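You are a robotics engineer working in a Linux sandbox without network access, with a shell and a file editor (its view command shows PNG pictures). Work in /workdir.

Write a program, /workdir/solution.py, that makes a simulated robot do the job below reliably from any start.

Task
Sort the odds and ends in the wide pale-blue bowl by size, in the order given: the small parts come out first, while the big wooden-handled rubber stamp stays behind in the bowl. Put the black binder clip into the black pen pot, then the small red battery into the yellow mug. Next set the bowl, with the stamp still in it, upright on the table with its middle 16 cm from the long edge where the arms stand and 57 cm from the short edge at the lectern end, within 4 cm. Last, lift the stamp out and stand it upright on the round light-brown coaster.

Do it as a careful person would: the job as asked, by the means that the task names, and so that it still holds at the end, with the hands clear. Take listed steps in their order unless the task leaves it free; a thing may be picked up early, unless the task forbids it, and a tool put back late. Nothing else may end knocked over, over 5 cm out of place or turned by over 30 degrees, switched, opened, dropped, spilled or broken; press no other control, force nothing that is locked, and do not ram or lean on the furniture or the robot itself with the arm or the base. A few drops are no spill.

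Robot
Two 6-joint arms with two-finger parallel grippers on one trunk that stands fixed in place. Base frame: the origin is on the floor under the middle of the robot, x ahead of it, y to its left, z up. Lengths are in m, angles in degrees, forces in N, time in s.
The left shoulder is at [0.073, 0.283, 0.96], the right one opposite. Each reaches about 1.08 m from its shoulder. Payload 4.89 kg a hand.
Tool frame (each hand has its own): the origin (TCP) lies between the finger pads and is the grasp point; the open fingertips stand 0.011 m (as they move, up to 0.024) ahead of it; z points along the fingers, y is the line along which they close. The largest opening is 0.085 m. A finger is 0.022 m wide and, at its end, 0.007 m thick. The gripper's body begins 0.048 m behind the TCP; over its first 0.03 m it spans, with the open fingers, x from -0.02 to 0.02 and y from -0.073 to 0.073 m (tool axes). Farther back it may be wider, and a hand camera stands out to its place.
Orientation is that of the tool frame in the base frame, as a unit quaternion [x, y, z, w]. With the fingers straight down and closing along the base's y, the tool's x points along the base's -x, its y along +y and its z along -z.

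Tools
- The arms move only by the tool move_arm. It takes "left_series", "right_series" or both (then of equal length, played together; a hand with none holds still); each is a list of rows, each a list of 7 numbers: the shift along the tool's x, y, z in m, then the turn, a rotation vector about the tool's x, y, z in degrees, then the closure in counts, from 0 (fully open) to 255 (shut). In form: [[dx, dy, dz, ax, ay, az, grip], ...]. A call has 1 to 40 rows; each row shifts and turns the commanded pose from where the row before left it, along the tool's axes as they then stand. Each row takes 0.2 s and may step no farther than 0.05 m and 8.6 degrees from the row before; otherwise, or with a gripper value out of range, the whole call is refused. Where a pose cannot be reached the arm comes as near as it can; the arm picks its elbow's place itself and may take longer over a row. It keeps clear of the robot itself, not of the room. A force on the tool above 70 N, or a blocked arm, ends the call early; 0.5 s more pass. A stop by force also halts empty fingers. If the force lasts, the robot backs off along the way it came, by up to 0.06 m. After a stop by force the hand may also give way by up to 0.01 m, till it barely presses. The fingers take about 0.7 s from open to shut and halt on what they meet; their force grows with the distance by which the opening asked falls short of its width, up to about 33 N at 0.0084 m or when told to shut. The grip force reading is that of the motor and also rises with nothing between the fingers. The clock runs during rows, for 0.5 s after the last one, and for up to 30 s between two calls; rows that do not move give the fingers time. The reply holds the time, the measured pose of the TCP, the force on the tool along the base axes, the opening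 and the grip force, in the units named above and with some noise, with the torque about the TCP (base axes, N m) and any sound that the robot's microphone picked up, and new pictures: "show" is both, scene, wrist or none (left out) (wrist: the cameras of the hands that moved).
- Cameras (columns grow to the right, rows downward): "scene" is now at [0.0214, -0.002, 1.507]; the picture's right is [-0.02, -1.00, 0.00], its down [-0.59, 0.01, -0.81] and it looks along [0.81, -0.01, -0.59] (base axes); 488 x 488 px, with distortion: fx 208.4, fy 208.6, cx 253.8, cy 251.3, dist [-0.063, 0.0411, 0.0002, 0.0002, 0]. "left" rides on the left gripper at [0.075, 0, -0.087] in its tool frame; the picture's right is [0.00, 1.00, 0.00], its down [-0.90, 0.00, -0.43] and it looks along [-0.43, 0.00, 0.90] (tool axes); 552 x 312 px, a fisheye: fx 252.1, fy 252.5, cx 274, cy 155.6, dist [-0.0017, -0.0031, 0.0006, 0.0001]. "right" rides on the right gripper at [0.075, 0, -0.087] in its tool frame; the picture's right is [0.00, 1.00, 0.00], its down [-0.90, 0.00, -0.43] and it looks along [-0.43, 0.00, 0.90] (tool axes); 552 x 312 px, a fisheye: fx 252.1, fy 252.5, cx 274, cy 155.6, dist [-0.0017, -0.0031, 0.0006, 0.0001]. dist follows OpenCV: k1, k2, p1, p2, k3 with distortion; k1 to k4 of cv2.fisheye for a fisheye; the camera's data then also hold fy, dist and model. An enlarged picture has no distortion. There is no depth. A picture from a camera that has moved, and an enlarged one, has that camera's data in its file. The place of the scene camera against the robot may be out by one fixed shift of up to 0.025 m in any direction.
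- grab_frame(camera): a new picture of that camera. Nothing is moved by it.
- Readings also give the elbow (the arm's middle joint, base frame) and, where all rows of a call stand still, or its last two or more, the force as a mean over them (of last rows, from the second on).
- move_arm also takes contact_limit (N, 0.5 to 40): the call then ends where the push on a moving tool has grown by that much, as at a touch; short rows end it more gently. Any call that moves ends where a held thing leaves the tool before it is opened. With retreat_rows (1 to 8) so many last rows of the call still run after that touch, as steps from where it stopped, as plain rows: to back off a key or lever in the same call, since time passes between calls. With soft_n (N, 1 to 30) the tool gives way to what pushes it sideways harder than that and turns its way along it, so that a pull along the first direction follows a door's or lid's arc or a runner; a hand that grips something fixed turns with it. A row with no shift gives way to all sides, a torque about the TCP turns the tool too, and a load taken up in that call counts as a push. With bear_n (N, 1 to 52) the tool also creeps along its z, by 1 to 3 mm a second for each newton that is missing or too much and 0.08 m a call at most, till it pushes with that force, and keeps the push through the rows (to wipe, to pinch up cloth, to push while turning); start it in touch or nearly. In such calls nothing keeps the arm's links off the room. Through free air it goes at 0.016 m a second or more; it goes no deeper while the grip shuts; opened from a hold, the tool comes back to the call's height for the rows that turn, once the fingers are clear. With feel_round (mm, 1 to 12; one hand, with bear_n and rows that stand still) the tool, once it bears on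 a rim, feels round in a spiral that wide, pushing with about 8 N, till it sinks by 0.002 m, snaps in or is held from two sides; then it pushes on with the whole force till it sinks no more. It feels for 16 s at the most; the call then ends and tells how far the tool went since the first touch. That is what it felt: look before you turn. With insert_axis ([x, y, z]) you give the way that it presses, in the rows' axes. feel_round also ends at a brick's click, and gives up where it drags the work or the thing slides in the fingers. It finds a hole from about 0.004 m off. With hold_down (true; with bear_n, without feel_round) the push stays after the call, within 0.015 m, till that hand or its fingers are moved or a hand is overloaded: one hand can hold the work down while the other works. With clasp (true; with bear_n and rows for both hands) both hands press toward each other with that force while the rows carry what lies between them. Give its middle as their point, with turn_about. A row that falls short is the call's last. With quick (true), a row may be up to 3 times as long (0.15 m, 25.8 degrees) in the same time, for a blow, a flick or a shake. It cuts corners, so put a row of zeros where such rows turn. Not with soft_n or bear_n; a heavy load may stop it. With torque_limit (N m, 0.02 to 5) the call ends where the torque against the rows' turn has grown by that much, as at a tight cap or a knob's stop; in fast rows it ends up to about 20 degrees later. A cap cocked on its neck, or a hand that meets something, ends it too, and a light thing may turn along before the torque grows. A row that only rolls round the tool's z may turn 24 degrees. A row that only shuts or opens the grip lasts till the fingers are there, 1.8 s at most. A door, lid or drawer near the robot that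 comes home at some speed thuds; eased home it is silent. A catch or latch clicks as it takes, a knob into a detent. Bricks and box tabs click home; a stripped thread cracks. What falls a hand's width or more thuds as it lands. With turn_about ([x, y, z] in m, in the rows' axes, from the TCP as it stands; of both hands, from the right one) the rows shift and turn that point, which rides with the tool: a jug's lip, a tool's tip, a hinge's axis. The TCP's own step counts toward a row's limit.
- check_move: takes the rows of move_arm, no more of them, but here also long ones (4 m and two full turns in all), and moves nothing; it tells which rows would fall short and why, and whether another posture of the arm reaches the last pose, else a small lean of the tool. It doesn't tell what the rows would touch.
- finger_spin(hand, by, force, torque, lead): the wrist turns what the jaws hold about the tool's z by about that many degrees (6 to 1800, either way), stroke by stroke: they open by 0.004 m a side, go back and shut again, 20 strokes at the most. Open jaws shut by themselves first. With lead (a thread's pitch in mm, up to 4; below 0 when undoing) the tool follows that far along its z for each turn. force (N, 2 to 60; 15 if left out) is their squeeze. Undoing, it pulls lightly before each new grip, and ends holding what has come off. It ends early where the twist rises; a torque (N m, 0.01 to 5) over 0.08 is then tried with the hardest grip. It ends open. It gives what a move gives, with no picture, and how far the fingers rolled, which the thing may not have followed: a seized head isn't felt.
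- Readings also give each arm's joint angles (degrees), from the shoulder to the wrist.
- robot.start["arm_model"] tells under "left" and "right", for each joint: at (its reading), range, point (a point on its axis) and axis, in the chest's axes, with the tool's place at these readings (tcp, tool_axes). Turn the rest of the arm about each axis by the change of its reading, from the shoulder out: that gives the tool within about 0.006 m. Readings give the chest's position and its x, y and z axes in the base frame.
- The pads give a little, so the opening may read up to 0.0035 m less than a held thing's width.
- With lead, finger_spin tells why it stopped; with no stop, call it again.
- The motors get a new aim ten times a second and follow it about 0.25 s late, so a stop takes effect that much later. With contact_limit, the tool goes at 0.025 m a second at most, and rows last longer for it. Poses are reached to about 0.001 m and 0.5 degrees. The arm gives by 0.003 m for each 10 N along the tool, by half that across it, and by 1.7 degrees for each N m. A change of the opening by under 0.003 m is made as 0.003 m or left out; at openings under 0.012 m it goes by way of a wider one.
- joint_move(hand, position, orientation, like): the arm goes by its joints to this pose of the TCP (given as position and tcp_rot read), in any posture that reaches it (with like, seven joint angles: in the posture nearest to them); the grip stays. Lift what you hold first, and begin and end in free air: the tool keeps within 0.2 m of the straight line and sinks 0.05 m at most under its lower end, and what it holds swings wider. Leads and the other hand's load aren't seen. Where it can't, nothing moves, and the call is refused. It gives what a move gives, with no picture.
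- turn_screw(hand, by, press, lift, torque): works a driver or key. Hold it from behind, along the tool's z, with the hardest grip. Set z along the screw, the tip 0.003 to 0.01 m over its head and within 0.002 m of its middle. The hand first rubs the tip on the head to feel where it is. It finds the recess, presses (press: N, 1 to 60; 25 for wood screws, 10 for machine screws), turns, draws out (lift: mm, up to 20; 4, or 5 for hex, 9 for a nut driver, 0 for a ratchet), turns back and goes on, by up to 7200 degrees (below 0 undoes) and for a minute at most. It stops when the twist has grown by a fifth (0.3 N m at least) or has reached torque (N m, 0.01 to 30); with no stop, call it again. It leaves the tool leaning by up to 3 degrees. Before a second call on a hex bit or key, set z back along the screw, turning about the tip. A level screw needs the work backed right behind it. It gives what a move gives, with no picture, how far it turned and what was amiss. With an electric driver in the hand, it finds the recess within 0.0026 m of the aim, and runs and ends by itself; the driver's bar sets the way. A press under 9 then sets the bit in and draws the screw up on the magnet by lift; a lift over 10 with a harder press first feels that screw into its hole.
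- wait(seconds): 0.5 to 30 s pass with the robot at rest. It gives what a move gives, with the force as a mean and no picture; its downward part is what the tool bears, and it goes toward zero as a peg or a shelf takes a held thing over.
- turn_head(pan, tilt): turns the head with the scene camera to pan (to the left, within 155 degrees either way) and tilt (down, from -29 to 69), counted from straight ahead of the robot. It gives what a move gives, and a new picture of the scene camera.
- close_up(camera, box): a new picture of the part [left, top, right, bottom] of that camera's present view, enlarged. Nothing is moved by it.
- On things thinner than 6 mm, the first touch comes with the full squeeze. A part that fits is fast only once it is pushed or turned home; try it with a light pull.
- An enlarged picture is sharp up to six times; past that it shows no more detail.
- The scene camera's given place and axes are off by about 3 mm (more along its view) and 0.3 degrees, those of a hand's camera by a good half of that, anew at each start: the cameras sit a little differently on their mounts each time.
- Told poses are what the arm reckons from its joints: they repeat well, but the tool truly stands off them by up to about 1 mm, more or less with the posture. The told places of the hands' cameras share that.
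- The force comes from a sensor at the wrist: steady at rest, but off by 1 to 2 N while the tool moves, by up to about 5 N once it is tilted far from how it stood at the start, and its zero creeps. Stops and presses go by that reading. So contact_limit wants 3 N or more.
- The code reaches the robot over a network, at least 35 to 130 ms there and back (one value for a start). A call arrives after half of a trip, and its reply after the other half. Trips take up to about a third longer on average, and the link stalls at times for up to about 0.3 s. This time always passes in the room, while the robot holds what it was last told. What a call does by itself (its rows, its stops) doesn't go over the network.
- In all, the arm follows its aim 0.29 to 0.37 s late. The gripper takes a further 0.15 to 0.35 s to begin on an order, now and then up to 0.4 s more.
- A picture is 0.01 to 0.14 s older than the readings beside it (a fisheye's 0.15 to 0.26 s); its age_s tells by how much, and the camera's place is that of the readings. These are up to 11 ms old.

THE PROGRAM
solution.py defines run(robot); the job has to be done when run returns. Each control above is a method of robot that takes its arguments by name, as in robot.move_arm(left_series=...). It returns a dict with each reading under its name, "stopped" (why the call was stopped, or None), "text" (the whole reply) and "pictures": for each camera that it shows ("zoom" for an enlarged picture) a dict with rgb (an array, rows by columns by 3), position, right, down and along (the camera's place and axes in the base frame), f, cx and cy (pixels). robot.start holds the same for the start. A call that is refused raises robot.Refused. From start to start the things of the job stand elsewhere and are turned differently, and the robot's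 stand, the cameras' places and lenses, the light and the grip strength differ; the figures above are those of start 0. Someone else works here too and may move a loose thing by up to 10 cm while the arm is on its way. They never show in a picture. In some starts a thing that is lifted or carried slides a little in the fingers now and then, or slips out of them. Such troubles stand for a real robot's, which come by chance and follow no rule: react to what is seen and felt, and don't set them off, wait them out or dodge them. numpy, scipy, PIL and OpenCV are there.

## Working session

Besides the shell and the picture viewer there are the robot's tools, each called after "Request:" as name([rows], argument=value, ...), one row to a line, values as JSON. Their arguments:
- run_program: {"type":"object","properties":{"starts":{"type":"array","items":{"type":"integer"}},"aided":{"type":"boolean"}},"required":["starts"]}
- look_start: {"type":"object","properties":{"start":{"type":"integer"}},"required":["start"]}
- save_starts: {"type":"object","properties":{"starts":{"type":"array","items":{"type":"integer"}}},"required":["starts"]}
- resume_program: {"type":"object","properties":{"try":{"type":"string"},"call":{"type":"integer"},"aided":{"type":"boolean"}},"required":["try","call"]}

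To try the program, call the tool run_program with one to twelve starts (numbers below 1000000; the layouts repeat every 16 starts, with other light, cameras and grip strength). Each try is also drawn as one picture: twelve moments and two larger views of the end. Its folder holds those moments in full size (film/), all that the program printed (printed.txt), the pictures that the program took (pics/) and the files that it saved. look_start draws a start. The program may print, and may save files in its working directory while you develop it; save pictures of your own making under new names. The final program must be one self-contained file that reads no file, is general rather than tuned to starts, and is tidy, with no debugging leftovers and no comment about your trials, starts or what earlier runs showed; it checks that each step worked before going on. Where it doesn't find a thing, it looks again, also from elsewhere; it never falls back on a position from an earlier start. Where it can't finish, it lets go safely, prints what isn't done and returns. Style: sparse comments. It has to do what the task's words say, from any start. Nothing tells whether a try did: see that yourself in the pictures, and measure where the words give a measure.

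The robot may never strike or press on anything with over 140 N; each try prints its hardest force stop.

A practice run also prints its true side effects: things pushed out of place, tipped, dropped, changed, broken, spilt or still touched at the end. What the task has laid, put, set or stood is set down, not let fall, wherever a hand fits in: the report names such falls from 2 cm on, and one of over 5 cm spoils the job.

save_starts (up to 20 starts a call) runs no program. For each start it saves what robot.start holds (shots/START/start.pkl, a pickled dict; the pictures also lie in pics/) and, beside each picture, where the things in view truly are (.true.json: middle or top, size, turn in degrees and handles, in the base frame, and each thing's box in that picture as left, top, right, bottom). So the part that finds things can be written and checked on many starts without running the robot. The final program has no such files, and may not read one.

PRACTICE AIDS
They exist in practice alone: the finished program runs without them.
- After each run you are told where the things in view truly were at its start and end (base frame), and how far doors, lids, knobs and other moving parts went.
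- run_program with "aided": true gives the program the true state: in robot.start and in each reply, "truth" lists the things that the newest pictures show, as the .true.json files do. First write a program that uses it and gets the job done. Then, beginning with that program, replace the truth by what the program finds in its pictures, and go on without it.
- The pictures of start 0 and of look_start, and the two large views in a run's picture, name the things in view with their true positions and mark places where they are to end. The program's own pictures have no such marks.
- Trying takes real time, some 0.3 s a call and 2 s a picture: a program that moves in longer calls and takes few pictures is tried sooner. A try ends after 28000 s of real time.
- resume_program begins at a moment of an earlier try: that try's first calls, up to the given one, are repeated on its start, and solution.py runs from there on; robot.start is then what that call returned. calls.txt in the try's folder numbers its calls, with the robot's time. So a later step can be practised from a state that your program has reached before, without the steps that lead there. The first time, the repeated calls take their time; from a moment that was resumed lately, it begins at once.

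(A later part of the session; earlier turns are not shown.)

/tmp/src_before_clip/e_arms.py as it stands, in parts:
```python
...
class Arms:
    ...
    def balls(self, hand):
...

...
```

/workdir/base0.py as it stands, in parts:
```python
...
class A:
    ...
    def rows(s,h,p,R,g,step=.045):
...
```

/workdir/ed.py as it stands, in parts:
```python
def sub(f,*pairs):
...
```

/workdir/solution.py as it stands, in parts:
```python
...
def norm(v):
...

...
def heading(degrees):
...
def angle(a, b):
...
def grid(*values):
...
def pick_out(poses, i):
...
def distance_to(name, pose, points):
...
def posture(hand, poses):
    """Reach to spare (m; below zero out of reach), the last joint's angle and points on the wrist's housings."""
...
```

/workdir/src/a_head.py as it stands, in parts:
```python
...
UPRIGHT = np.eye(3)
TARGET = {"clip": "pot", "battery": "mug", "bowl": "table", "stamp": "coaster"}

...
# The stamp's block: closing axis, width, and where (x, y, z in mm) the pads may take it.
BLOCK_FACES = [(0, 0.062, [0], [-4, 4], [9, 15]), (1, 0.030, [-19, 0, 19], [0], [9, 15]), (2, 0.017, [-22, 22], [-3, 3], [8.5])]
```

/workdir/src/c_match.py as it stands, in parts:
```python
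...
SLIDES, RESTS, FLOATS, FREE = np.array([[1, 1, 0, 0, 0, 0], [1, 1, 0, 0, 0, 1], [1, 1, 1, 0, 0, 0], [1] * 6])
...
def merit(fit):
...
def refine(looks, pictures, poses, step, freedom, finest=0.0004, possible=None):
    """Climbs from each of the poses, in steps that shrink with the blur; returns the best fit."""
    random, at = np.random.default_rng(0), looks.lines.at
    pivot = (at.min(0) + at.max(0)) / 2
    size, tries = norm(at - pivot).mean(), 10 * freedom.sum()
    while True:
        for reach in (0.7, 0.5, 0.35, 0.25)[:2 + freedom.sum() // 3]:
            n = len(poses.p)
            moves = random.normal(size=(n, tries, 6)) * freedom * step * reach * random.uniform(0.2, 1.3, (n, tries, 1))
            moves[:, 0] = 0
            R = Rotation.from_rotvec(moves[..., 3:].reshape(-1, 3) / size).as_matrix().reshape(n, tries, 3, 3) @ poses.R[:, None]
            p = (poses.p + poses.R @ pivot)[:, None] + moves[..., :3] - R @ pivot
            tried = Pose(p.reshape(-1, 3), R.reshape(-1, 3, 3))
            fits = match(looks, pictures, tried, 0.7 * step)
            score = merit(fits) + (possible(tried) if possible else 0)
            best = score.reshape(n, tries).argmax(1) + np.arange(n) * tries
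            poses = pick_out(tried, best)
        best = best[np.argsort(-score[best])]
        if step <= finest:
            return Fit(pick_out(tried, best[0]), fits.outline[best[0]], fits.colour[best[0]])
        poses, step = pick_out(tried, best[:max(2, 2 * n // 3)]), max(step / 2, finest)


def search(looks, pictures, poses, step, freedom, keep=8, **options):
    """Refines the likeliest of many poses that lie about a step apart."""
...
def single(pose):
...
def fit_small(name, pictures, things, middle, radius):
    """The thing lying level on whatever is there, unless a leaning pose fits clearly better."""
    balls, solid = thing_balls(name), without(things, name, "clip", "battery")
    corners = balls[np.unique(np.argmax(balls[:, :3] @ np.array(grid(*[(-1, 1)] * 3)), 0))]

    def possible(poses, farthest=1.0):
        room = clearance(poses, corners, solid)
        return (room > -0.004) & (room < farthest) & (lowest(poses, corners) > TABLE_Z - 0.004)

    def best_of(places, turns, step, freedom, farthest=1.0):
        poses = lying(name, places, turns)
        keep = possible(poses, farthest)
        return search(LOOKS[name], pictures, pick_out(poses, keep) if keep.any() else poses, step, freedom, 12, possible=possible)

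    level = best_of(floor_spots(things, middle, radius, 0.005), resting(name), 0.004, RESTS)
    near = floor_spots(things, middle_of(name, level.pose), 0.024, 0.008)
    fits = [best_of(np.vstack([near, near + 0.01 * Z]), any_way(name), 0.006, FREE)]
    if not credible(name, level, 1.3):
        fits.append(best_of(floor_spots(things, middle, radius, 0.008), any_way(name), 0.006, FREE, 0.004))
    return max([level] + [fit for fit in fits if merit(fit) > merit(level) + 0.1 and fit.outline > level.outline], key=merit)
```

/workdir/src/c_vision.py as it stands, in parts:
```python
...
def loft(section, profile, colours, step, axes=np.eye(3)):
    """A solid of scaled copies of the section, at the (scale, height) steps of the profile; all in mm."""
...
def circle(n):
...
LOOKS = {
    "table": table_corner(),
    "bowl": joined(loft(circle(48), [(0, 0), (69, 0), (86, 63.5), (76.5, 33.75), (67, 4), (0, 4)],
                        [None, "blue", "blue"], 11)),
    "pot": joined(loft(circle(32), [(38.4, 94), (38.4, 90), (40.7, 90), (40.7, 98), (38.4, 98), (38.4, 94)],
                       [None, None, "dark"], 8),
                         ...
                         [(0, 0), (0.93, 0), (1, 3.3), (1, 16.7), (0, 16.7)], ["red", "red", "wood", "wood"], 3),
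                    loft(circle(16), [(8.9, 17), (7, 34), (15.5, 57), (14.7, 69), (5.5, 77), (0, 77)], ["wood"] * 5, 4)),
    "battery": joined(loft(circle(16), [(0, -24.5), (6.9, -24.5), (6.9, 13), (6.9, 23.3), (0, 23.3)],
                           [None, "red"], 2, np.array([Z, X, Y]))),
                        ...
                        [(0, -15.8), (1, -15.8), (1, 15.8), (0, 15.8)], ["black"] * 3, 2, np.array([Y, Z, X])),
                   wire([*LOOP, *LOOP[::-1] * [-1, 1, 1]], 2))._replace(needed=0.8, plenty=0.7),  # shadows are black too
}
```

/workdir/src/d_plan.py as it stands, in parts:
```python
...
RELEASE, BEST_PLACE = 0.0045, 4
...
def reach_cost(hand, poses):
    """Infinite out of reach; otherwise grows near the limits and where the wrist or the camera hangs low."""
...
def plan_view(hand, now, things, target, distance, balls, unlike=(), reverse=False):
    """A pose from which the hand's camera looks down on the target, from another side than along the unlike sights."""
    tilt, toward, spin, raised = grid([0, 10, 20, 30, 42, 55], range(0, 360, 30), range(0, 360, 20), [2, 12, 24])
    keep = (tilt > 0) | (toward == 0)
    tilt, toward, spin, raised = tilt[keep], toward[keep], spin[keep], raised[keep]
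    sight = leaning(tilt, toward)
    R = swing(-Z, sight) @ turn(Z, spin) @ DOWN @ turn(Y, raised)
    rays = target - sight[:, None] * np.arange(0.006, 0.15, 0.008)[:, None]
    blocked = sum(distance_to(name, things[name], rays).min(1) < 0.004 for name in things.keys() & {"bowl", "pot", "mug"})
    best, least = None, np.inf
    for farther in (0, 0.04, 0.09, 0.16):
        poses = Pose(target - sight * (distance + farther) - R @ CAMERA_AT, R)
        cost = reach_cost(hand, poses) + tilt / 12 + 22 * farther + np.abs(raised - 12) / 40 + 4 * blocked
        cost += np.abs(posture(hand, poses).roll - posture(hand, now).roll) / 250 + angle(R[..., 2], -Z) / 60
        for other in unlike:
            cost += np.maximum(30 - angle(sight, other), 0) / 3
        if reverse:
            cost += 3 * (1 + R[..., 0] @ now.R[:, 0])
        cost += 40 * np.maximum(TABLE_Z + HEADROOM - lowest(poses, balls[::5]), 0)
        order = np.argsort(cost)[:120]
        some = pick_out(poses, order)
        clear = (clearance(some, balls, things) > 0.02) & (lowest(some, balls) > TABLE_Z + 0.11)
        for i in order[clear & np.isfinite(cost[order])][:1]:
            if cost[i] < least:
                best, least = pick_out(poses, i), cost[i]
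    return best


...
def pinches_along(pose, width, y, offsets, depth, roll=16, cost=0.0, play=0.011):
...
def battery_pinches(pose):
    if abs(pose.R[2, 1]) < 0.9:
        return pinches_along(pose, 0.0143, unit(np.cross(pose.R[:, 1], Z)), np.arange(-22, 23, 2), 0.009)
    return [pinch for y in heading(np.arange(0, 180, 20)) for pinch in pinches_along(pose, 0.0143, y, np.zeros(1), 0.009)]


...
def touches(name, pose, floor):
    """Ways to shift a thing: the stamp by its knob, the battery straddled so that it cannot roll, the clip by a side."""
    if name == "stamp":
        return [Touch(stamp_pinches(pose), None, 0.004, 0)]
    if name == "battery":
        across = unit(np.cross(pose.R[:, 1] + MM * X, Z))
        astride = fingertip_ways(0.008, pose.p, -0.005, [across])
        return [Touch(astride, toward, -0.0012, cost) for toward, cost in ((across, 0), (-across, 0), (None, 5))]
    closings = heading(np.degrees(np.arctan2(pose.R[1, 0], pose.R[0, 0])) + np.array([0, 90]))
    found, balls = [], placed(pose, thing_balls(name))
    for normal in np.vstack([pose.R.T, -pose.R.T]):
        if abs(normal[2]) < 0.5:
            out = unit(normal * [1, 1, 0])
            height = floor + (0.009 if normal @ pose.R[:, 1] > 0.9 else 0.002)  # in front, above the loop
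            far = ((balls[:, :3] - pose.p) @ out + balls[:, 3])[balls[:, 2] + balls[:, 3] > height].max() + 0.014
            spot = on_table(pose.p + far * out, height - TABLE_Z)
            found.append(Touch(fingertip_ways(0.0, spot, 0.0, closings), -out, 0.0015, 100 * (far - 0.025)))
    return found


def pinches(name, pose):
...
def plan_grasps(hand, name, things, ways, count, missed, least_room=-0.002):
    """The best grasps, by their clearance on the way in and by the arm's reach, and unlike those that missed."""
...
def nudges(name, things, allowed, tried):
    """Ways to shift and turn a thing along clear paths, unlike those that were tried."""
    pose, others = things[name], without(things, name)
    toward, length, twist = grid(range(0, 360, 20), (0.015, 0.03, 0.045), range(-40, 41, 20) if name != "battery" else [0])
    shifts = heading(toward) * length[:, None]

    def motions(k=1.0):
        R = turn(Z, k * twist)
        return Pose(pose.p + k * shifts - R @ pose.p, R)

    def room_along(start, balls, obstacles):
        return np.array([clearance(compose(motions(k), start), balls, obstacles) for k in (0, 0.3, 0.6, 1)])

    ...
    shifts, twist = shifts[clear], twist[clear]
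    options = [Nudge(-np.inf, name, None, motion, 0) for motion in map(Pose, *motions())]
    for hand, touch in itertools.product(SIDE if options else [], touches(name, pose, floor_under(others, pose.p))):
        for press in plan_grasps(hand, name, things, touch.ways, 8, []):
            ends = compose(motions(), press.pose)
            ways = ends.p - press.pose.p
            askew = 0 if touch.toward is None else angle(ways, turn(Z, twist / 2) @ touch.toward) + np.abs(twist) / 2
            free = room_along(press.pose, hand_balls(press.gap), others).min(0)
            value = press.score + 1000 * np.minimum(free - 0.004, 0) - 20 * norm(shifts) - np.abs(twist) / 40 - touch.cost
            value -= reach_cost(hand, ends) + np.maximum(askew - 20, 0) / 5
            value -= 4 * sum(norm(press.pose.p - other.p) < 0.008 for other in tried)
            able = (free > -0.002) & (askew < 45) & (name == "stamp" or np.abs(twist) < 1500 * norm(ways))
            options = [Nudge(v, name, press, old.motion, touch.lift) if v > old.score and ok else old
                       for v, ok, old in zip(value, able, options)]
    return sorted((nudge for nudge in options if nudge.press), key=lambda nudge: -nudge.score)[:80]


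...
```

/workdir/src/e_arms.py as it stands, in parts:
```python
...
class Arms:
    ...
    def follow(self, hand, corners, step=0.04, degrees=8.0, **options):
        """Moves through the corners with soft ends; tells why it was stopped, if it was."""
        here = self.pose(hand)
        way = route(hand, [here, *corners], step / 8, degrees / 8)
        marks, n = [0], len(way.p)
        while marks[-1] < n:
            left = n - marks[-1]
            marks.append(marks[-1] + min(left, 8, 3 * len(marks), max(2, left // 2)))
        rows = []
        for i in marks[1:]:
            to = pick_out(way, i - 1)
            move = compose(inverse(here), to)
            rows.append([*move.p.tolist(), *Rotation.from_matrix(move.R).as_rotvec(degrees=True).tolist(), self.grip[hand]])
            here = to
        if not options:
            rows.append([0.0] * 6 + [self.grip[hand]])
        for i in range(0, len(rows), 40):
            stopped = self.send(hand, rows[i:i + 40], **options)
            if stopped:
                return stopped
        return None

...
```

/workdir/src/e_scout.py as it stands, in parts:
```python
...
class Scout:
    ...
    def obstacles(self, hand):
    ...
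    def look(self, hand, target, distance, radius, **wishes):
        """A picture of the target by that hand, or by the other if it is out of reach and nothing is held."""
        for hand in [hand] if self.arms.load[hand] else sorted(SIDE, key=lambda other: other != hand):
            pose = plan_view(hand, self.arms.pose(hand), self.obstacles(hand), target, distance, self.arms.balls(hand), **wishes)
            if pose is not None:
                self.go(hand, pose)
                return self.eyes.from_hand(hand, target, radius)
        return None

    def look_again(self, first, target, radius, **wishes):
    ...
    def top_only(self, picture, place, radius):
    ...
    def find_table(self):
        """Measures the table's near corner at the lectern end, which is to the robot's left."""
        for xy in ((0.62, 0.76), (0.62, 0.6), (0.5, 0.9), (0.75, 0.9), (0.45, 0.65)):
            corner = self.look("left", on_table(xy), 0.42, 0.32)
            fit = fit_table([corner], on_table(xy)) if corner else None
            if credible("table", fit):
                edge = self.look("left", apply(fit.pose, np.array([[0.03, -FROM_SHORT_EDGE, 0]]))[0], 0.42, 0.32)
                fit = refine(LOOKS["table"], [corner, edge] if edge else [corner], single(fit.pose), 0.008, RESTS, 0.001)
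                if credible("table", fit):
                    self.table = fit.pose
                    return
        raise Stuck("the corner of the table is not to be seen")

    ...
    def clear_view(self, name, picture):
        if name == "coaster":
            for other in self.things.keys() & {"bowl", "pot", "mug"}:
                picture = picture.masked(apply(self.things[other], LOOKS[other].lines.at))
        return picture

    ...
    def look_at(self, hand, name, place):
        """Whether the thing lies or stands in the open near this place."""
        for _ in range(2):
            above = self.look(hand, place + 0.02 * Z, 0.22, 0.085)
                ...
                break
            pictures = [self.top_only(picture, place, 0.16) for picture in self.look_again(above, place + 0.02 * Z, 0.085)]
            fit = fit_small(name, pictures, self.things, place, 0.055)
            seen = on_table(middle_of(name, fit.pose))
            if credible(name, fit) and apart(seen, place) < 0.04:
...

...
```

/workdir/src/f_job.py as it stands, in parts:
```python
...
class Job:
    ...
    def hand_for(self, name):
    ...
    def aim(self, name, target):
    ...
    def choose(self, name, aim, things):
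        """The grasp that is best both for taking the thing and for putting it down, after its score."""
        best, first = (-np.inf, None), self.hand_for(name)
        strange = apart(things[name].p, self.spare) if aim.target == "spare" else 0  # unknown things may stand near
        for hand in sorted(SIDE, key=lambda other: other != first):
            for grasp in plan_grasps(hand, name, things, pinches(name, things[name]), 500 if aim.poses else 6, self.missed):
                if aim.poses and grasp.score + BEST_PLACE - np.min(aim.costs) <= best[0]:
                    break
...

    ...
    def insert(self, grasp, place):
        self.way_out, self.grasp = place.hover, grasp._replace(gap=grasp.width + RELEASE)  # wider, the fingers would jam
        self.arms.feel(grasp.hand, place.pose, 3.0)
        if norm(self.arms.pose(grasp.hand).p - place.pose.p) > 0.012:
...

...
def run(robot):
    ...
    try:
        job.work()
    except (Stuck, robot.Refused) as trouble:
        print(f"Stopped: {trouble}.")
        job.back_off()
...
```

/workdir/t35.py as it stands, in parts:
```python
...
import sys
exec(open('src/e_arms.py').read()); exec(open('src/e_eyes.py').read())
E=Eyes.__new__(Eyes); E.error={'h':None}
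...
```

```bash
cd /workdir; cat > /tmp/e.py <<'E'
from ed import sub
sub('src/a_head.py',
 ('''BLOCK_FACES = [(0, 0.062, [0], [-4, 4], [9, 15]), (1, 0.030, [-19, 0, 19], [0], [9, 15]), (2, 0.017, [-22, 22], [-3, 3], [8.5])]''',
  '''BLOCK_FACES = [(0, 0.062, [0], [-4, 4], [9, 15]), (1, 0.030, [-19, 0, 19], [0], [9, 15]),
               (2, 0.017, [-22, 22], [-3, 3], [8.5])]'''))
sub('src/c_match.py',
 ('''            R = Rotation.from_rotvec(moves[..., 3:].reshape(-1, 3) / size).as_matrix().reshape(n, tries, 3, 3) @ poses.R[:, None]
''','''            turns = Rotation.from_rotvec(moves[..., 3:].reshape(-1, 3) / size).as_matrix()
            R = turns.reshape(n, tries, 3, 3) @ poses.R[:, None]
'''),
 ('''        return search(LOOKS[name], pictures, pick_out(poses, keep) if keep.any() else poses, step, freedom, 12, possible=possible)
''','''        poses = pick_out(poses, keep) if keep.any() else poses
        return search(LOOKS[name], pictures, poses, step, freedom, 12, possible=possible)
'''),
 ('''    return max([level] + [fit for fit in fits if merit(fit) > merit(level) + 0.1 and fit.outline > level.outline], key=merit)''',
  '''    better = [fit for fit in fits if merit(fit) > merit(level) + 0.1 and fit.outline > level.outline]
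    return max(better, key=merit, default=level)'''))
sub('src/c_vision.py',
 ('''                    loft(circle(16), [(8.9, 17), (7, 34), (15.5, 57), (14.7, 69), (5.5, 77), (0, 77)], ["wood"] * 5, 4)),''',
  '''                    loft(circle(16), [(8.9, 17), (7, 34), (15.5, 57), (14.7, 69), (5.5, 77), (0, 77)],
                         ["wood"] * 5, 4)),'''),
 ('''._replace(needed=0.8, plenty=0.7),  # shadows are black too''','''._replace(needed=0.8, plenty=0.7),'''))
sub('src/d_plan.py',
 ('''        cost += np.abs(posture(hand, poses).roll - posture(hand, now).roll) / 250 + angle(R[..., 2], -Z) / 60
        for other in unlike:''','''        cost += np.abs(posture(hand, poses).roll - posture(hand, now).roll) / 250 + angle(R[..., 2], -Z) / 60
        for other in unlike:'''),
 ('''    blocked = sum(distance_to(name, things[name], rays).min(1) < 0.004 for name in things.keys() & {"bowl", "pot", "mug"})''',
  '''    blocked = sum(distance_to(name, things[name], rays).min(1) < 0.004 for name in things.keys() & VESSELS)'''),
 ('''    return [pinch for y in heading(np.arange(0, 180, 20)) for pinch in pinches_along(pose, 0.0143, y, np.zeros(1), 0.009)]''',
  '''    closings = heading(np.arange(0, 180, 20))
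    return [pinch for y in closings for pinch in pinches_along(pose, 0.0143, y, np.zeros(1), 0.009)]'''),
 ('''"""Ways to shift a thing: the stamp by its knob, the battery straddled so that it cannot roll, the clip by a side."""''',
  '''"""Ways to shift a thing: the stamp by its knob, the battery straddled lest it roll, the clip by a side."""'''),
 ('''    toward, length, twist = grid(range(0, 360, 20), (0.015, 0.03, 0.045), range(-40, 41, 20) if name != "battery" else [0])
''','''    twists = [0] if name == "battery" else range(-40, 41, 20)
    toward, length, twist = grid(range(0, 360, 20), (0.015, 0.03, 0.045), twists)
'''),
 ('''            value = press.score + 1000 * np.minimum(free - 0.004, 0) - 20 * norm(shifts) - np.abs(twist) / 40 - touch.cost
            value -= reach_cost(hand, ends) + np.maximum(askew - 20, 0) / 5
''','''            value = press.score + 1000 * np.minimum(free - 0.004, 0) - 20 * norm(shifts) - np.abs(twist) / 40
            value -= touch.cost + reach_cost(hand, ends) + np.maximum(askew - 20, 0) / 5
'''))
sub('src/a_head.py',('''TARGET = {''','''VESSELS = {"bowl", "pot", "mug"}
TARGET = {'''))
sub('src/c_match.py',('things.keys() & {"bowl", "pot", "mug"}','things.keys() & VESSELS'))
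sub('src/e_arms.py',
 ('''            rows.append([*move.p.tolist(), *Rotation.from_matrix(move.R).as_rotvec(degrees=True).tolist(), self.grip[hand]])
''','''            rotation = Rotation.from_matrix(move.R).as_rotvec(degrees=True)
            rows.append([*move.p.tolist(), *rotation.tolist(), self.grip[hand]])
'''))
sub('src/e_scout.py',
 ('''            pose = plan_view(hand, self.arms.pose(hand), self.obstacles(hand), target, distance, self.arms.balls(hand), **wishes)
''','''            here, balls = self.arms.pose(hand), self.arms.balls(hand)
            pose = plan_view(hand, here, self.obstacles(hand), target, distance, balls, **wishes)
'''),
 ('''                fit = refine(LOOKS["table"], [corner, edge] if edge else [corner], single(fit.pose), 0.008, RESTS, 0.001)
''','''                pictures = [corner, edge] if edge else [corner]
                fit = refine(LOOKS["table"], pictures, single(fit.pose), 0.008, RESTS, 0.001)
'''),
 ('''            pictures = [self.top_only(picture, place, 0.16) for picture in self.look_again(above, place + 0.02 * Z, 0.085)]
            fit = fit_small(name, pictures, self.things, place, 0.055)
''','''            pictures = self.look_again(above, place + 0.02 * Z, 0.085)
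            pictures = [self.top_only(picture, place, 0.16) for picture in pictures]
            fit = fit_small(name, pictures, self.things, place, 0.055)
'''),
 ('self.things.keys() & {"bowl", "pot", "mug"}','self.things.keys() & VESSELS'))
sub('src/f_job.py',
 ('''            for grasp in plan_grasps(hand, name, things, pinches(name, things[name]), 500 if aim.poses else 6, self.missed):
''','''            for grasp in plan_grasps(hand, name, things, ways, 500 if aim.poses else 6, self.missed):
'''),
 ('''        best, first = (-np.inf, None), self.hand_for(name)
''','''        best, first, ways = (-np.inf, None), self.hand_for(name), pinches(name, things[name])
'''),
 ('''        self.way_out, self.grasp = place.hover, grasp._replace(gap=grasp.width + RELEASE)  # wider, the fingers would jam
''','''        self.way_out = place.hover
        self.grasp = grasp._replace(gap=grasp.width + RELEASE)  # wider, the fingers would jam
'''),
 ('''    except (Stuck, robot.Refused) as trouble:
''','''    except Exception as trouble:  # whatever stops the job, nothing may stay in the hands
'''))
E
PYTHONPATH=. python /tmp/e.py; ./build.sh; awk 'length>120 {print FILENAME":"FNR": "length}' solution.py
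```

```text
1679 solution.py
```

```bash
cd /workdir; cp solution.py /tmp/final_v1.py; cp -r src /tmp/src_v1; grep -nE '_log|_spy|truth|print\(' solution.py
```

```text
1674:        print(f"Stopped: {trouble}.")
1679:    print("Not done: " + "; ".join(left) + "." if left else "All done.")
```

Request:
run_program(starts=[100,101,102,103,104,105,106,107,108,109,110,111])

```text
start 100: the program ran to its end; ended at 257 s after 108 calls; force stops 0; side effects: none; picture: runs/026_start100/film.png
truly, at the start (base frame, m): binder clip middle [0.8, 0.088, 0.762], turned -1.0 degrees; pen pot middle [0.857, 0.442, 0.799], turned -100.0 degrees; rechargeable cell middle [0.791, 0.034, 0.761], turned 0.0 degrees; mug middle [0.643, -0.114, 0.797], turned -145.0 degrees; rinsing bowl middle [0.8, 0.05, 0.783], turned 0.0 degrees; meeting table top [0.89, -0.192, 0.75], turned 0.0 degrees; rubber stamp middle [0.831, 0.045, 0.792], turned 0.0 degrees; coaster middle [0.99, 0.055, 0.753], turned 0.0 degrees; water glass middle [0.66, 0.48, 0.81], turned 0.0 degrees; tall glass middle [0.88, -0.2, 0.825], turned 0.0 degrees
truly, at the end (base frame, m): binder clip middle [0.862, 0.448, 0.762], turned -10.0 degrees; pen pot middle [0.857, 0.442, 0.799], turned -100.0 degrees; mug middle [0.644, -0.115, 0.797], turned -145.0 degrees; rinsing bowl middle [0.696, 0.26, 0.783], turned -4.0 degrees; meeting table top [0.89, -0.192, 0.75], turned 0.0 degrees; rubber stamp middle [0.99, 0.056, 0.794], turned -19.0 degrees; coaster middle [0.99, 0.055, 0.753], turned 0.0 degrees; water glass middle [0.66, 0.48, 0.81], turned 0.0 degrees; agenda middle [0.66, 0.632, 0.75], its own corners [[0.562, 0.549, 0.751], [0.771, 0.567, 0.75], [0.758, 0.715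, 0.75], [0.549, 0.697, 0.75]], 100% lying open
truly, parts that move: phone stopwatch key slides from 0 (shut) to 1 (open) mm: -0 at the start, -0 to -0 on the way, -0 at the end; speech length dial turns from 0 (shut) to 180 (open) degrees: 0 at the start, 0 to 0 on the way, 0 at the end; start and stop key slides from 0 (shut) to 2 (open) mm: -0 at the start, -0 to -0 on the way, -0 at the end; timer power switch slides from 0 (shut) to 12 (open) mm: 0 at the start, 0 to 0 on the way, 0 at the end
All done.

start 101: the program ran to its end; ended at 235 s after 103 calls; force stops 0; side effects: none; picture: runs/026_start101/film.png
truly, at the start (base frame, m): binder clip middle [0.75, 0.138, 0.762], turned -1.0 degrees; pen pot middle [0.852, 0.378, 0.799], turned -176.0 degrees; rechargeable cell middle [0.741, 0.084, 0.761], turned 0.0 degrees; mug middle [0.535, -0.025, 0.797], turned 114.0 degrees; rinsing bowl middle [0.75, 0.1, 0.783], turned 0.0 degrees; meeting table top [0.84, -0.143, 0.75], turned 0.0 degrees; rubber stamp middle [0.781, 0.095, 0.792], turned 0.0 degrees; coaster middle [0.938, 0.244, 0.753], turned -81.0 degrees; water glass middle [0.61, 0.53, 0.81], turned 0.0 degrees; sugar sachet middle [0.765, 0.625, 0.752], turned -35.0 degrees; tall glass middle [0.83, -0.15, 0.825], turned 0.0 degrees; agenda middle [0.61, 0.682, 0.75], its own corners [[0.512, 0.599, 0.751], [0.721, 0.617, 0.75], [0.708, 0.765, 0.75], [0.499, 0.747, 0.75]], 100% lying open
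truly, at the end (base frame, m): binder clip middle [0.848, 0.382, 0.762], turned 13.0 degrees; pen pot middle [0.851, 0.378, 0.799], turned -176.0 degrees; rechargeable cell middle [0.554, -0.046, 0.764], turned -31.0 degrees; mug middle [0.535, -0.025, 0.797], turned 114.0 degrees; rinsing bowl middle [0.643, 0.309, 0.783], turned -3.0 degrees; meeting table top [0.84, -0.143, 0.75], turned 0.0 degrees; rubber stamp middle [0.939, 0.245, 0.794], turned 2.0 degrees; coaster middle [0.938, 0.244, 0.753], turned -81.0 degrees; water glass middle [0.61, 0.53, 0.81], turned 0.0 degrees; bell plunger middle [0.6, -0.75, 0.809], slid to -0.0 (shut 0.0, open 0.006); agenda middle [0.61, 0.682, 0.75], its own corners [[0.512, 0.599, 0.751], [0.721, 0.617, 0.75], [0.708, 0.765, 0.75], [0.499, 0.747, 0.75]], 100% lying open
truly, parts that move: bell plunger slides from 0 (shut) to 6 (open) mm: -0 at the start, -0 to -0 on the way, -0 at the end; phone stopwatch key slides from 0 (shut) to 1 (open) mm: -0 at the start, -0 to -0 on the way, -0 at the end; speech length dial turns from 0 (shut) to 180 (open) degrees: 0 at the start, 0 to 0 on the way, 0 at the end; start and stop key slides from 0 (shut) to 2 (open) mm: -0 at the start, -0 to -0 on the way, -0 at the end; timer power switch slides from 0 (shut) to 12 (open) mm: 0 at the start, 0 to 0 on the way, 0 at the end; reset key slides from 0 (shut) to 2 (open) mm: -0 at the start, -0 to -0 on the way, -0 at the end; orange microphone switch slides from 0 (shut) to 10 (open) mm: -0 at the start, -0 to -0 on the way, -0 at the end
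All done.

start 102: the program ran to its end; ended at 280 s after 119 calls; force stops 0; side effects: none; picture: runs/026_start102/film.png
truly, at the start (base frame, m): binder clip middle [0.85, 0.088, 0.762], turned -1.0 degrees; pen pot middle [0.92, 0.419, 0.799], turned 22.0 degrees; rechargeable cell middle [0.841, 0.034, 0.761], turned 0.0 degrees; mug middle [0.634, -0.315, 0.797], turned -11.0 degrees; rinsing bowl middle [0.85, 0.05, 0.783], turned 0.0 degrees; meeting table top [0.94, -0.192, 0.75], turned 0.0 degrees; rubber stamp middle [0.881, 0.045, 0.792], turned 0.0 degrees; coaster middle [1.021, 0.105, 0.753], turned -41.0 degrees
truly, at the end (base frame, m): binder clip middle [0.916, 0.425, 0.762], turned 17.0 degrees; pen pot middle [0.922, 0.419, 0.799], turned 22.0 degrees; rechargeable cell middle [0.616, -0.31, 0.764], turned -29.0 degrees; mug middle [0.634, -0.315, 0.797], turned -11.0 degrees; rinsing bowl middle [0.743, 0.268, 0.783], turned 1.0 degrees; meeting table top [0.94, -0.192, 0.75], turned 0.0 degrees; rubber stamp middle [1.021, 0.104, 0.794], turned 19.0 degrees; coaster middle [1.021, 0.105, 0.753], turned -42.0 degrees; water glass middle [0.71, 0.48, 0.81], turned 0.0 degrees
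truly, parts that move: phone stopwatch key slides from 0 (shut) to 1 (open) mm: -0 at the start, -0 to -0 on the way, -0 at the end; speech length dial turns from 0 (shut) to 180 (open) degrees: 0 at the start, 0 to 0 on the way, 0 at the end; reset key slides from 0 (shut) to 2 (open) mm: -0 at the start, -0 to -0 on the way, -0 at the end; timer power switch slides from 0 (shut) to 12 (open) mm: 0 at the start, 0 to 0 on the way, 0 at the end; start and stop key slides from 0 (shut) to 2 (open) mm: -0 at the start, -0 to -0 on the way, -0 at the end
All done.

start 103: the program ran to its end; ended at 239 s after 105 calls; force stops 0; side effects: none; picture: runs/026_start103/film.png
truly, at the start (base frame, m): binder clip middle [0.8, 0.138, 0.762], turned -1.0 degrees; pen pot middle [0.82, 0.5, 0.799], turned -177.0 degrees; rechargeable cell middle [0.791, 0.084, 0.761], turned 0.0 degrees; mug middle [0.646, -0.073, 0.797], turned 50.0 degrees; rinsing bowl middle [0.8, 0.1, 0.783], turned 0.0 degrees; meeting table top [0.89, -0.143, 0.75], turned 0.0 degrees; rubber stamp middle [0.831, 0.095, 0.792], turned 0.0 degrees; coaster middle [0.991, 0.202, 0.753], turned -88.0 degrees; water glass middle [0.66, 0.53, 0.81], turned 0.0 degrees; agenda middle [0.66, 0.682, 0.75], its own corners [[0.562, 0.599, 0.751], [0.771, 0.617, 0.75], [0.758, 0.765, 0.75], [0.549, 0.747, 0.75]], 100% lying open
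truly, at the end (base frame, m): binder clip middle [0.812, 0.502, 0.762], turned 27.0 degrees; pen pot middle [0.82, 0.5, 0.799], turned -177.0 degrees; rechargeable cell middle [0.633, -0.081, 0.764], turned -28.0 degrees; mug middle [0.646, -0.073, 0.797], turned 50.0 degrees; rinsing bowl middle [0.684, 0.315, 0.783], turned 5.0 degrees; meeting table top [0.89, -0.143, 0.75], turned 0.0 degrees; rubber stamp middle [0.991, 0.204, 0.794], turned 0.0 degrees; coaster middle [0.991, 0.202, 0.753], turned -88.0 degrees; water glass middle [0.66, 0.53, 0.81], turned 0.0 degrees
truly, parts that move: bell plunger slides from 0 (shut) to 6 (open) mm: -0 at the start, -0 to -0 on the way, -0 at the end; phone stopwatch key slides from 0 (shut) to 1 (open) mm: -0 at the start, -0 to -0 on the way, -0 at the end; speech length dial turns from 0 (shut) to 180 (open) degrees: 0 at the start, 0 to 0 on the way, 0 at the end; start and stop key slides from 0 (shut) to 2 (open) mm: -0 at the start, -0 to -0 on the way, -0 at the end; timer power switch slides from 0 (shut) to 12 (open) mm: 0 at the start, 0 to 0 on the way, 0 at the end; reset key slides from 0 (shut) to 2 (open) mm: -0 at the start, -0 to -0 on the way, -0 at the end
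All done.

start 104: the program ran to its end; ended at 266 s after 108 calls; force stops 0; side effects: none; picture: runs/026_start104/film.png
truly, at the start (base frame, m): binder clip middle [0.85, 0.138, 0.762], turned -1.0 degrees; pen pot middle [0.933, 0.262, 0.799], turned 176.0 degrees; rechargeable cell middle [0.841, 0.084, 0.761], turned 0.0 degrees; mug middle [0.749, -0.347, 0.797], turned -110.0 degrees; rinsing bowl middle [0.85, 0.1, 0.783], turned 0.0 degrees; meeting table top [0.94, -0.143, 0.75], turned 0.0 degrees; rubber stamp middle [0.881, 0.095, 0.792], turned 0.0 degrees; coaster middle [1.04, 0.105, 0.753], turned 0.0 degrees; water glass middle [0.71, 0.53, 0.81], turned 0.0 degrees
truly, at the end (base frame, m): binder clip middle [0.929, 0.269, 0.762], turned 26.0 degrees; pen pot middle [0.934, 0.262, 0.799], turned 176.0 degrees; rechargeable cell middle [0.766, -0.321, 0.764], turned -142.0 degrees; mug middle [0.749, -0.347, 0.797], turned -110.0 degrees; rinsing bowl middle [0.733, 0.313, 0.783], turned 3.0 degrees; meeting table top [0.94, -0.143, 0.75], turned 0.0 degrees; rubber stamp middle [1.04, 0.104, 0.794], turned 19.0 degrees; coaster middle [1.04, 0.105, 0.753], turned 0.0 degrees; water glass middle [0.71, 0.53, 0.81], turned 0.0 degrees
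truly, parts that move: phone stopwatch key slides from 0 (shut) to 1 (open) mm: -0 at the start, -0 to -0 on the way, -0 at the end; speech length dial turns from 0 (shut) to 180 (open) degrees: 0 at the start, 0 to 0 on the way, 0 at the end; start and stop key slides from 0 (shut) to 2 (open) mm: -0 at the start, -0 to -0 on the way, -0 at the end; bell plunger slides from 0 (shut) to 6 (open) mm: -0 at the start, -0 to -0 on the way, -0 at the end; orange microphone switch slides from 0 (shut) to 10 (open) mm: -0 at the start, -0 to -0 on the way, -0 at the end; timer power switch slides from 0 (shut) to 12 (open) mm: 0 at the start, 0 to 0 on the way, 0 at the end; reset key slides from 0 (shut) to 2 (open) mm: -0 at the start, -0 to -0 on the way, -0 at the end
All done.

start 105: the program ran to its end; ended at 257 s after 103 calls; force stops 0; side effects: none; picture: runs/026_start105/film.png
truly, at the start (base frame, m): binder clip middle [0.85, 0.038, 0.762], turned -1.0 degrees; pen pot middle [0.952, 0.395, 0.799], turned -69.0 degrees; rechargeable cell middle [0.841, -0.016, 0.761], turned 0.0 degrees; mug middle [0.745, -0.168, 0.797], turned 115.0 degrees; rinsing bowl middle [0.85, 0.0, 0.783], turned 0.0 degrees; meeting table top [0.94, -0.243, 0.75], turned 0.0 degrees; rubber stamp middle [0.881, -0.005, 0.792], turned 0.0 degrees; coaster middle [0.94, 0.157, 0.753], turned 8.0 degrees; tall glass middle [0.93, -0.25, 0.825], turned 0.0 degrees; water glass middle [0.71, 0.43, 0.81], turned 0.0 degrees; orange-ringed microphone middle [0.9, -0.487, 0.772], turned 90.0 degrees
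truly, at the end (base frame, m): binder clip middle [0.951, 0.403, 0.762], turned 42.0 degrees; pen pot middle [0.952, 0.395, 0.799], turned -69.0 degrees; rechargeable cell middle [0.76, -0.175, 0.764], turned -144.0 degrees; mug middle [0.745, -0.168, 0.797], turned 115.0 degrees; rinsing bowl middle [0.737, 0.213, 0.783], turned -2.0 degrees; meeting table top [0.94, -0.243, 0.75], turned 0.0 degrees; rubber stamp middle [0.94, 0.155, 0.794], turned -30.0 degrees; coaster middle [0.94, 0.157, 0.753], turned 8.0 degrees; water glass middle [0.71, 0.43, 0.81], turned 0.0 degrees
truly, parts that move: phone stopwatch key slides from 0 (shut) to 1 (open) mm: -0 at the start, -0 to -0 on the way, -0 at the end; speech length dial turns from 0 (shut) to 180 (open) degrees: 0 at the start, 0 to 0 on the way, 0 at the end; timer power switch slides from 0 (shut) to 12 (open) mm: 0 at the start, 0 to 0 on the way, 0 at the end; start and stop key slides from 0 (shut) to 2 (open) mm: -0 at the start, -0 to -0 on the way, -0 at the end; reset key slides from 0 (shut) to 2 (open) mm: -0 at the start, -0 to -0 on the way, -0 at the end
All done.

start 106: the program ran to its end; ended at 248 s after 103 calls; force stops 0; side effects: none; picture: runs/026_start106/film.png
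truly, at the start (base frame, m): binder clip middle [0.8, 0.088, 0.762], turned -1.0 degrees; pen pot middle [0.871, 0.413, 0.799], turned -19.0 degrees; rechargeable cell middle [0.791, 0.034, 0.761], turned 0.0 degrees; mug middle [0.654, -0.33, 0.797], turned 77.0 degrees; rinsing bowl middle [0.8, 0.05, 0.783], turned 0.0 degrees; meeting table top [0.89, -0.192, 0.75], turned 0.0 degrees; rubber stamp middle [0.831, 0.045, 0.792], turned 0.0 degrees; coaster middle [0.966, 0.086, 0.753], turned 0.0 degrees; tall glass middle [0.88, -0.2, 0.825], turned 0.0 degrees; water glass middle [0.66, 0.48, 0.81], turned 0.0 degrees; orange-ringed microphone middle [0.85, -0.437, 0.772], turned 90.0 degrees; water jug middle [1.0, -0.4, 0.855], turned 100.0 degrees; timer power switch middle [0.991, -0.234, 0.775], slid to 0.0 (shut 0.0, open 0.012)
truly, at the end (base frame, m): binder clip middle [0.863, 0.415, 0.762], turned 29.0 degrees; pen pot middle [0.868, 0.412, 0.799], turned -18.0 degrees; mug middle [0.653, -0.33, 0.797], turned 79.0 degrees; rinsing bowl middle [0.69, 0.255, 0.783], turned -4.0 degrees; meeting table top [0.89, -0.192, 0.75], turned 0.0 degrees; rubber stamp middle [0.967, 0.087, 0.794], turned -31.0 degrees; coaster middle [0.966, 0.086, 0.753], turned 0.0 degrees; water glass middle [0.66, 0.48, 0.81], turned 0.0 degrees; agenda middle [0.66, 0.632, 0.75], its own corners [[0.562, 0.549, 0.751], [0.771, 0.567, 0.75], [0.758, 0.715, 0.75], [0.549, 0.697, 0.75]], 100% lying open
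truly, parts that move: timer power switch slides from 0 (shut) to 12 (open) mm: 0 at the start, 0 to 0 on the way, 0 at the end; phone stopwatch key slides from 0 (shut) to 1 (open) mm: -0 at the start, -0 to -0 on the way, -0 at the end; speech length dial turns from 0 (shut) to 180 (open) degrees: 0 at the start, 0 to 0 on the way, 0 at the end; start and stop key slides from 0 (shut) to 2 (open) mm: -0 at the start, -0 to -0 on the way, -0 at the end; reset key slides from 0 (shut) to 2 (open) mm: -0 at the start, -0 to -0 on the way, -0 at the end
All done.

start 107: the program ran to its end; ended at 245 s after 105 calls; force stops 0; side effects: none; picture: runs/026_start107/film.png
truly, at the start (base frame, m): binder clip middle [0.8, 0.088, 0.762], turned -1.0 degrees; pen pot middle [0.864, 0.421, 0.799], turned -22.0 degrees; rechargeable cell middle [0.791, 0.034, 0.761], turned 0.0 degrees; mug middle [0.672, -0.12, 0.797], turned -11.0 degrees; rinsing bowl middle [0.8, 0.05, 0.783], turned 0.0 degrees; meeting table top [0.89, -0.192, 0.75], turned 0.0 degrees; rubber stamp middle [0.831, 0.045, 0.792], turned 0.0 degrees; coaster middle [0.987, 0.114, 0.753], turned 163.0 degrees; water glass middle [0.66, 0.48, 0.81], turned 0.0 degrees; agenda middle [0.66, 0.632, 0.75], its own corners [[0.562, 0.549, 0.751], [0.771, 0.567, 0.75], [0.758, 0.715, 0.75], [0.549, 0.697, 0.75]], 100% lying open; sugar sachet middle [0.815, 0.575, 0.752], turned -35.0 degrees
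truly, at the end (base frame, m): binder clip middle [0.861, 0.424, 0.762], turned 26.0 degrees; pen pot middle [0.864, 0.421, 0.799], turned -22.0 degrees; rechargeable cell middle [0.653, -0.113, 0.764], turned 30.0 degrees; mug middle [0.672, -0.121, 0.797], turned -11.0 degrees; rinsing bowl middle [0.696, 0.257, 0.783], turned -4.0 degrees; meeting table top [0.89, -0.192, 0.75], turned 0.0 degrees; rubber stamp middle [0.986, 0.111, 0.794], turned -6.0 degrees; coaster middle [0.987, 0.114, 0.753], turned 163.0 degrees; water glass middle [0.66, 0.48, 0.81], turned 0.0 degrees; agenda middle [0.66, 0.632, 0.75], its own corners [[0.562, 0.549, 0.751], [0.771, 0.567, 0.75], [0.758, 0.715, 0.75], [0.549, 0.697, 0.75]], 100% lying open
truly, parts that move: phone stopwatch key slides from 0 (shut) to 1 (open) mm: -0 at the start, -0 to -0 on the way, -0 at the end; speech length dial turns from 0 (shut) to 180 (open) degrees: 0 at the start, 0 to 0 on the way, 0 at the end; timer power switch slides from 0 (shut) to 12 (open) mm: 0 at the start, 0 to 0 on the way, 0 at the end; reset key slides from 0 (shut) to 2 (open) mm: -0 at the start, -0 to -0 on the way, -0 at the end
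All done.

start 108: the program ran to its end; ended at 257 s after 107 calls; force stops 0; side effects: none; picture: runs/026_start108/film.png
truly, at the start (base frame, m): binder clip middle [0.8, 0.088, 0.762], turned -1.0 degrees; pen pot middle [0.846, 0.479, 0.799], turned 35.0 degrees; rechargeable cell middle [0.791, 0.034, 0.761], turned 0.0 degrees; mug middle [0.743, -0.118, 0.797], turned 120.0 degrees; rinsing bowl middle [0.8, 0.05, 0.783], turned 0.0 degrees; meeting table top [0.89, -0.192, 0.75], turned 0.0 degrees; rubber stamp middle [0.831, 0.045, 0.792], turned 0.0 degrees; coaster middle [0.982, 0.14, 0.753], turned -126.0 degrees; water glass middle [0.66, 0.48, 0.81], turned 0.0 degrees
truly, at the end (base frame, m): binder clip middle [0.844, 0.485, 0.762], turned 36.0 degrees; pen pot middle [0.847, 0.48, 0.799], turned 35.0 degrees; mug middle [0.744, -0.119, 0.797], turned 118.0 degrees; rinsing bowl middle [0.691, 0.267, 0.783], turned 0.0 degrees; meeting table top [0.89, -0.192, 0.75], turned 0.0 degrees; rubber stamp middle [0.983, 0.141, 0.794], turned -30.0 degrees; coaster middle [0.982, 0.14, 0.753], turned -126.0 degrees; water glass middle [0.66, 0.48, 0.81], turned 0.0 degrees; agenda middle [0.66, 0.632, 0.75], its own corners [[0.562, 0.549, 0.751], [0.771, 0.567, 0.75], [0.758, 0.715, 0.75], [0.549, 0.697, 0.75]], 100% lying open
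truly, parts that move: phone stopwatch key slides from 0 (shut) to 1 (open) mm: -0 at the start, -0 to -0 on the way, -0 at the end; speech length dial turns from 0 (shut) to 180 (open) degrees: 0 at the start, 0 to 0 on the way, 0 at the end; start and stop key slides from 0 (shut) to 2 (open) mm: -0 at the start, -0 to -0 on the way, -0 at the end; reset key slides from 0 (shut) to 2 (open) mm: -0 at the start, -0 to -0 on the way, -0 at the end; timer power switch slides from 0 (shut) to 12 (open) mm: 0 at the start, 0 to 0 on the way, 0 at the end
All done.

start 109: the program ran to its end; ended at 239 s after 105 calls; force stops 0; side effects: none; picture: runs/026_start109/film.png
truly, at the start (base frame, m): binder clip middle [0.8, 0.088, 0.762], turned -1.0 degrees; pen pot middle [0.891, 0.395, 0.799], turned -112.0 degrees; rechargeable cell middle [0.791, 0.034, 0.761], turned 0.0 degrees; mug middle [0.732, -0.161, 0.797], turned 18.0 degrees; rinsing bowl middle [0.8, 0.05, 0.783], turned 0.0 degrees; meeting table top [0.89, -0.192, 0.75], turned 0.0 degrees; rubber stamp middle [0.831, 0.045, 0.792], turned 0.0 degrees; coaster middle [0.987, 0.168, 0.753], turned -97.0 degrees; water glass middle [0.66, 0.48, 0.81], turned 0.0 degrees
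truly, at the end (base frame, m): binder clip middle [0.889, 0.402, 0.762], turned 9.0 degrees; pen pot middle [0.89, 0.395, 0.799], turned -112.0 degrees; rechargeable cell middle [0.72, -0.164, 0.764], turned -30.0 degrees; mug middle [0.732, -0.162, 0.797], turned 18.0 degrees; rinsing bowl middle [0.694, 0.263, 0.783], turned -4.0 degrees; meeting table top [0.89, -0.192, 0.75], turned 0.0 degrees; rubber stamp middle [0.987, 0.167, 0.794], turned -10.0 degrees; coaster middle [0.987, 0.168, 0.753], turned -97.0 degrees; water glass middle [0.66, 0.48, 0.81], turned 0.0 degrees; agenda middle [0.66, 0.632, 0.75], its own corners [[0.562, 0.549, 0.751], [0.771, 0.567, 0.75], [0.758, 0.715, 0.75], [0.549, 0.697, 0.75]], 100% lying open
truly, parts that move: phone stopwatch key slides from 0 (shut) to 1 (open) mm: -0 at the start, -0 to -0 on the way, -0 at the end; speech length dial turns from 0 (shut) to 180 (open) degrees: 0 at the start, 0 to 0 on the way, 0 at the end; start and stop key slides from 0 (shut) to 2 (open) mm: -0 at the start, -0 to -0 on the way, -0 at the end; reset key slides from 0 (shut) to 2 (open) mm: -0 at the start, -0 to -0 on the way, -0 at the end; timer power switch slides from 0 (shut) to 12 (open) mm: 0 at the start, 0 to 0 on the way, 0 at the end
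All done.

start 110: the program ran to its end; ended at 244 s after 103 calls; force stops 0; side effects: none; picture: runs/026_start110/film.png
truly, at the start (base frame, m): binder clip middle [0.85, 0.038, 0.762], turned -1.0 degrees; pen pot middle [0.822, 0.39, 0.799], turned 33.0 degrees; rechargeable cell middle [0.841, -0.016, 0.761], turned 0.0 degrees; mug middle [0.756, -0.377, 0.797], turned 97.0 degrees; rinsing bowl middle [0.85, 0.0, 0.783], turned 0.0 degrees; meeting table top [0.94, -0.243, 0.75], turned 0.0 degrees; rubber stamp middle [0.881, -0.005, 0.792], turned 0.0 degrees; coaster middle [0.982, 0.171, 0.753], turned -40.0 degrees; water glass middle [0.71, 0.43, 0.81], turned 0.0 degrees
truly, at the end (base frame, m): binder clip middle [0.815, 0.396, 0.762], turned 30.0 degrees; pen pot middle [0.822, 0.39, 0.799], turned 33.0 degrees; rechargeable cell middle [0.759, -0.395, 0.764], turned -32.0 degrees; mug middle [0.756, -0.377, 0.797], turned 97.0 degrees; rinsing bowl middle [0.738, 0.22, 0.783], turned 7.0 degrees; meeting table top [0.94, -0.243, 0.75], turned 0.0 degrees; rubber stamp middle [0.982, 0.172, 0.794], turned -4.0 degrees; coaster middle [0.982, 0.171, 0.753], turned -40.0 degrees; water glass middle [0.71, 0.43, 0.81], turned 0.0 degrees
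truly, parts that move: phone stopwatch key slides from 0 (shut) to 1 (open) mm: -0 at the start, -0 to -0 on the way, -0 at the end; speech length dial turns from 0 (shut) to 180 (open) degrees: 0 at the start, 0 to 0 on the way, 0 at the end; start and stop key slides from 0 (shut) to 2 (open) mm: -0 at the start, -0 to -0 on the way, -0 at the end; reset key slides from 0 (shut) to 2 (open) mm: -0 at the start, -0 to -0 on the way, -0 at the end; timer power switch slides from 0 (shut) to 12 (open) mm: 0 at the start, 0 to 0 on the way, 0 at the end
All done.

start 111: the program ran to its end; ended at 238 s after 103 calls; force stops 0; side effects: none; picture: runs/026_start111/film.png
truly, at the start (base frame, m): binder clip middle [0.8, 0.088, 0.762], turned -1.0 degrees; pen pot middle [0.804, 0.435, 0.799], turned -146.0 degrees; rechargeable cell middle [0.791, 0.034, 0.761], turned 0.0 degrees; mug middle [0.581, -0.283, 0.797], turned -159.0 degrees; rinsing bowl middle [0.8, 0.05, 0.783], turned 0.0 degrees; meeting table top [0.89, -0.192, 0.75], turned 0.0 degrees; rubber stamp middle [0.831, 0.045, 0.792], turned 0.0 degrees; coaster middle [0.98, 0.197, 0.753], turned -59.0 degrees; water glass middle [0.66, 0.48, 0.81], turned 0.0 degrees
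truly, at the end (base frame, m): binder clip middle [0.798, 0.44, 0.762], turned 34.0 degrees; pen pot middle [0.802, 0.433, 0.799], turned -146.0 degrees; rechargeable cell middle [0.601, -0.279, 0.764], turned -31.0 degrees; mug middle [0.581, -0.284, 0.797], turned -159.0 degrees; rinsing bowl middle [0.694, 0.258, 0.783], turned -4.0 degrees; meeting table top [0.89, -0.192, 0.75], turned 0.0 degrees; rubber stamp middle [0.98, 0.196, 0.794], turned 0.0 degrees; coaster middle [0.98, 0.197, 0.753], turned -59.0 degrees; water glass middle [0.66, 0.48, 0.81], turned 0.0 degrees; agenda middle [0.66, 0.632, 0.75], its own corners [[0.562, 0.549, 0.751], [0.771, 0.567, 0.75], [0.758, 0.715, 0.75], [0.549, 0.697, 0.75]], 100% lying open
truly, parts that move: phone stopwatch key slides from 0 (shut) to 1 (open) mm: -0 at the start, -0 to -0 on the way, -0 at the end; speech length dial turns from 0 (shut) to 180 (open) degrees: 0 at the start, 0 to 0 on the way, 0 at the end; start and stop key slides from 0 (shut) to 2 (open) mm: -0 at the start, -0 to -0 on the way, -0 at the end; reset key slides from 0 (shut) to 2 (open) mm: -0 at the start, -0 to -0 on the way, -0 at the end; timer power switch slides from 0 (shut) to 12 (open) mm: 0 at the start, 0 to 0 on the way, 0 at the end
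All done.
```

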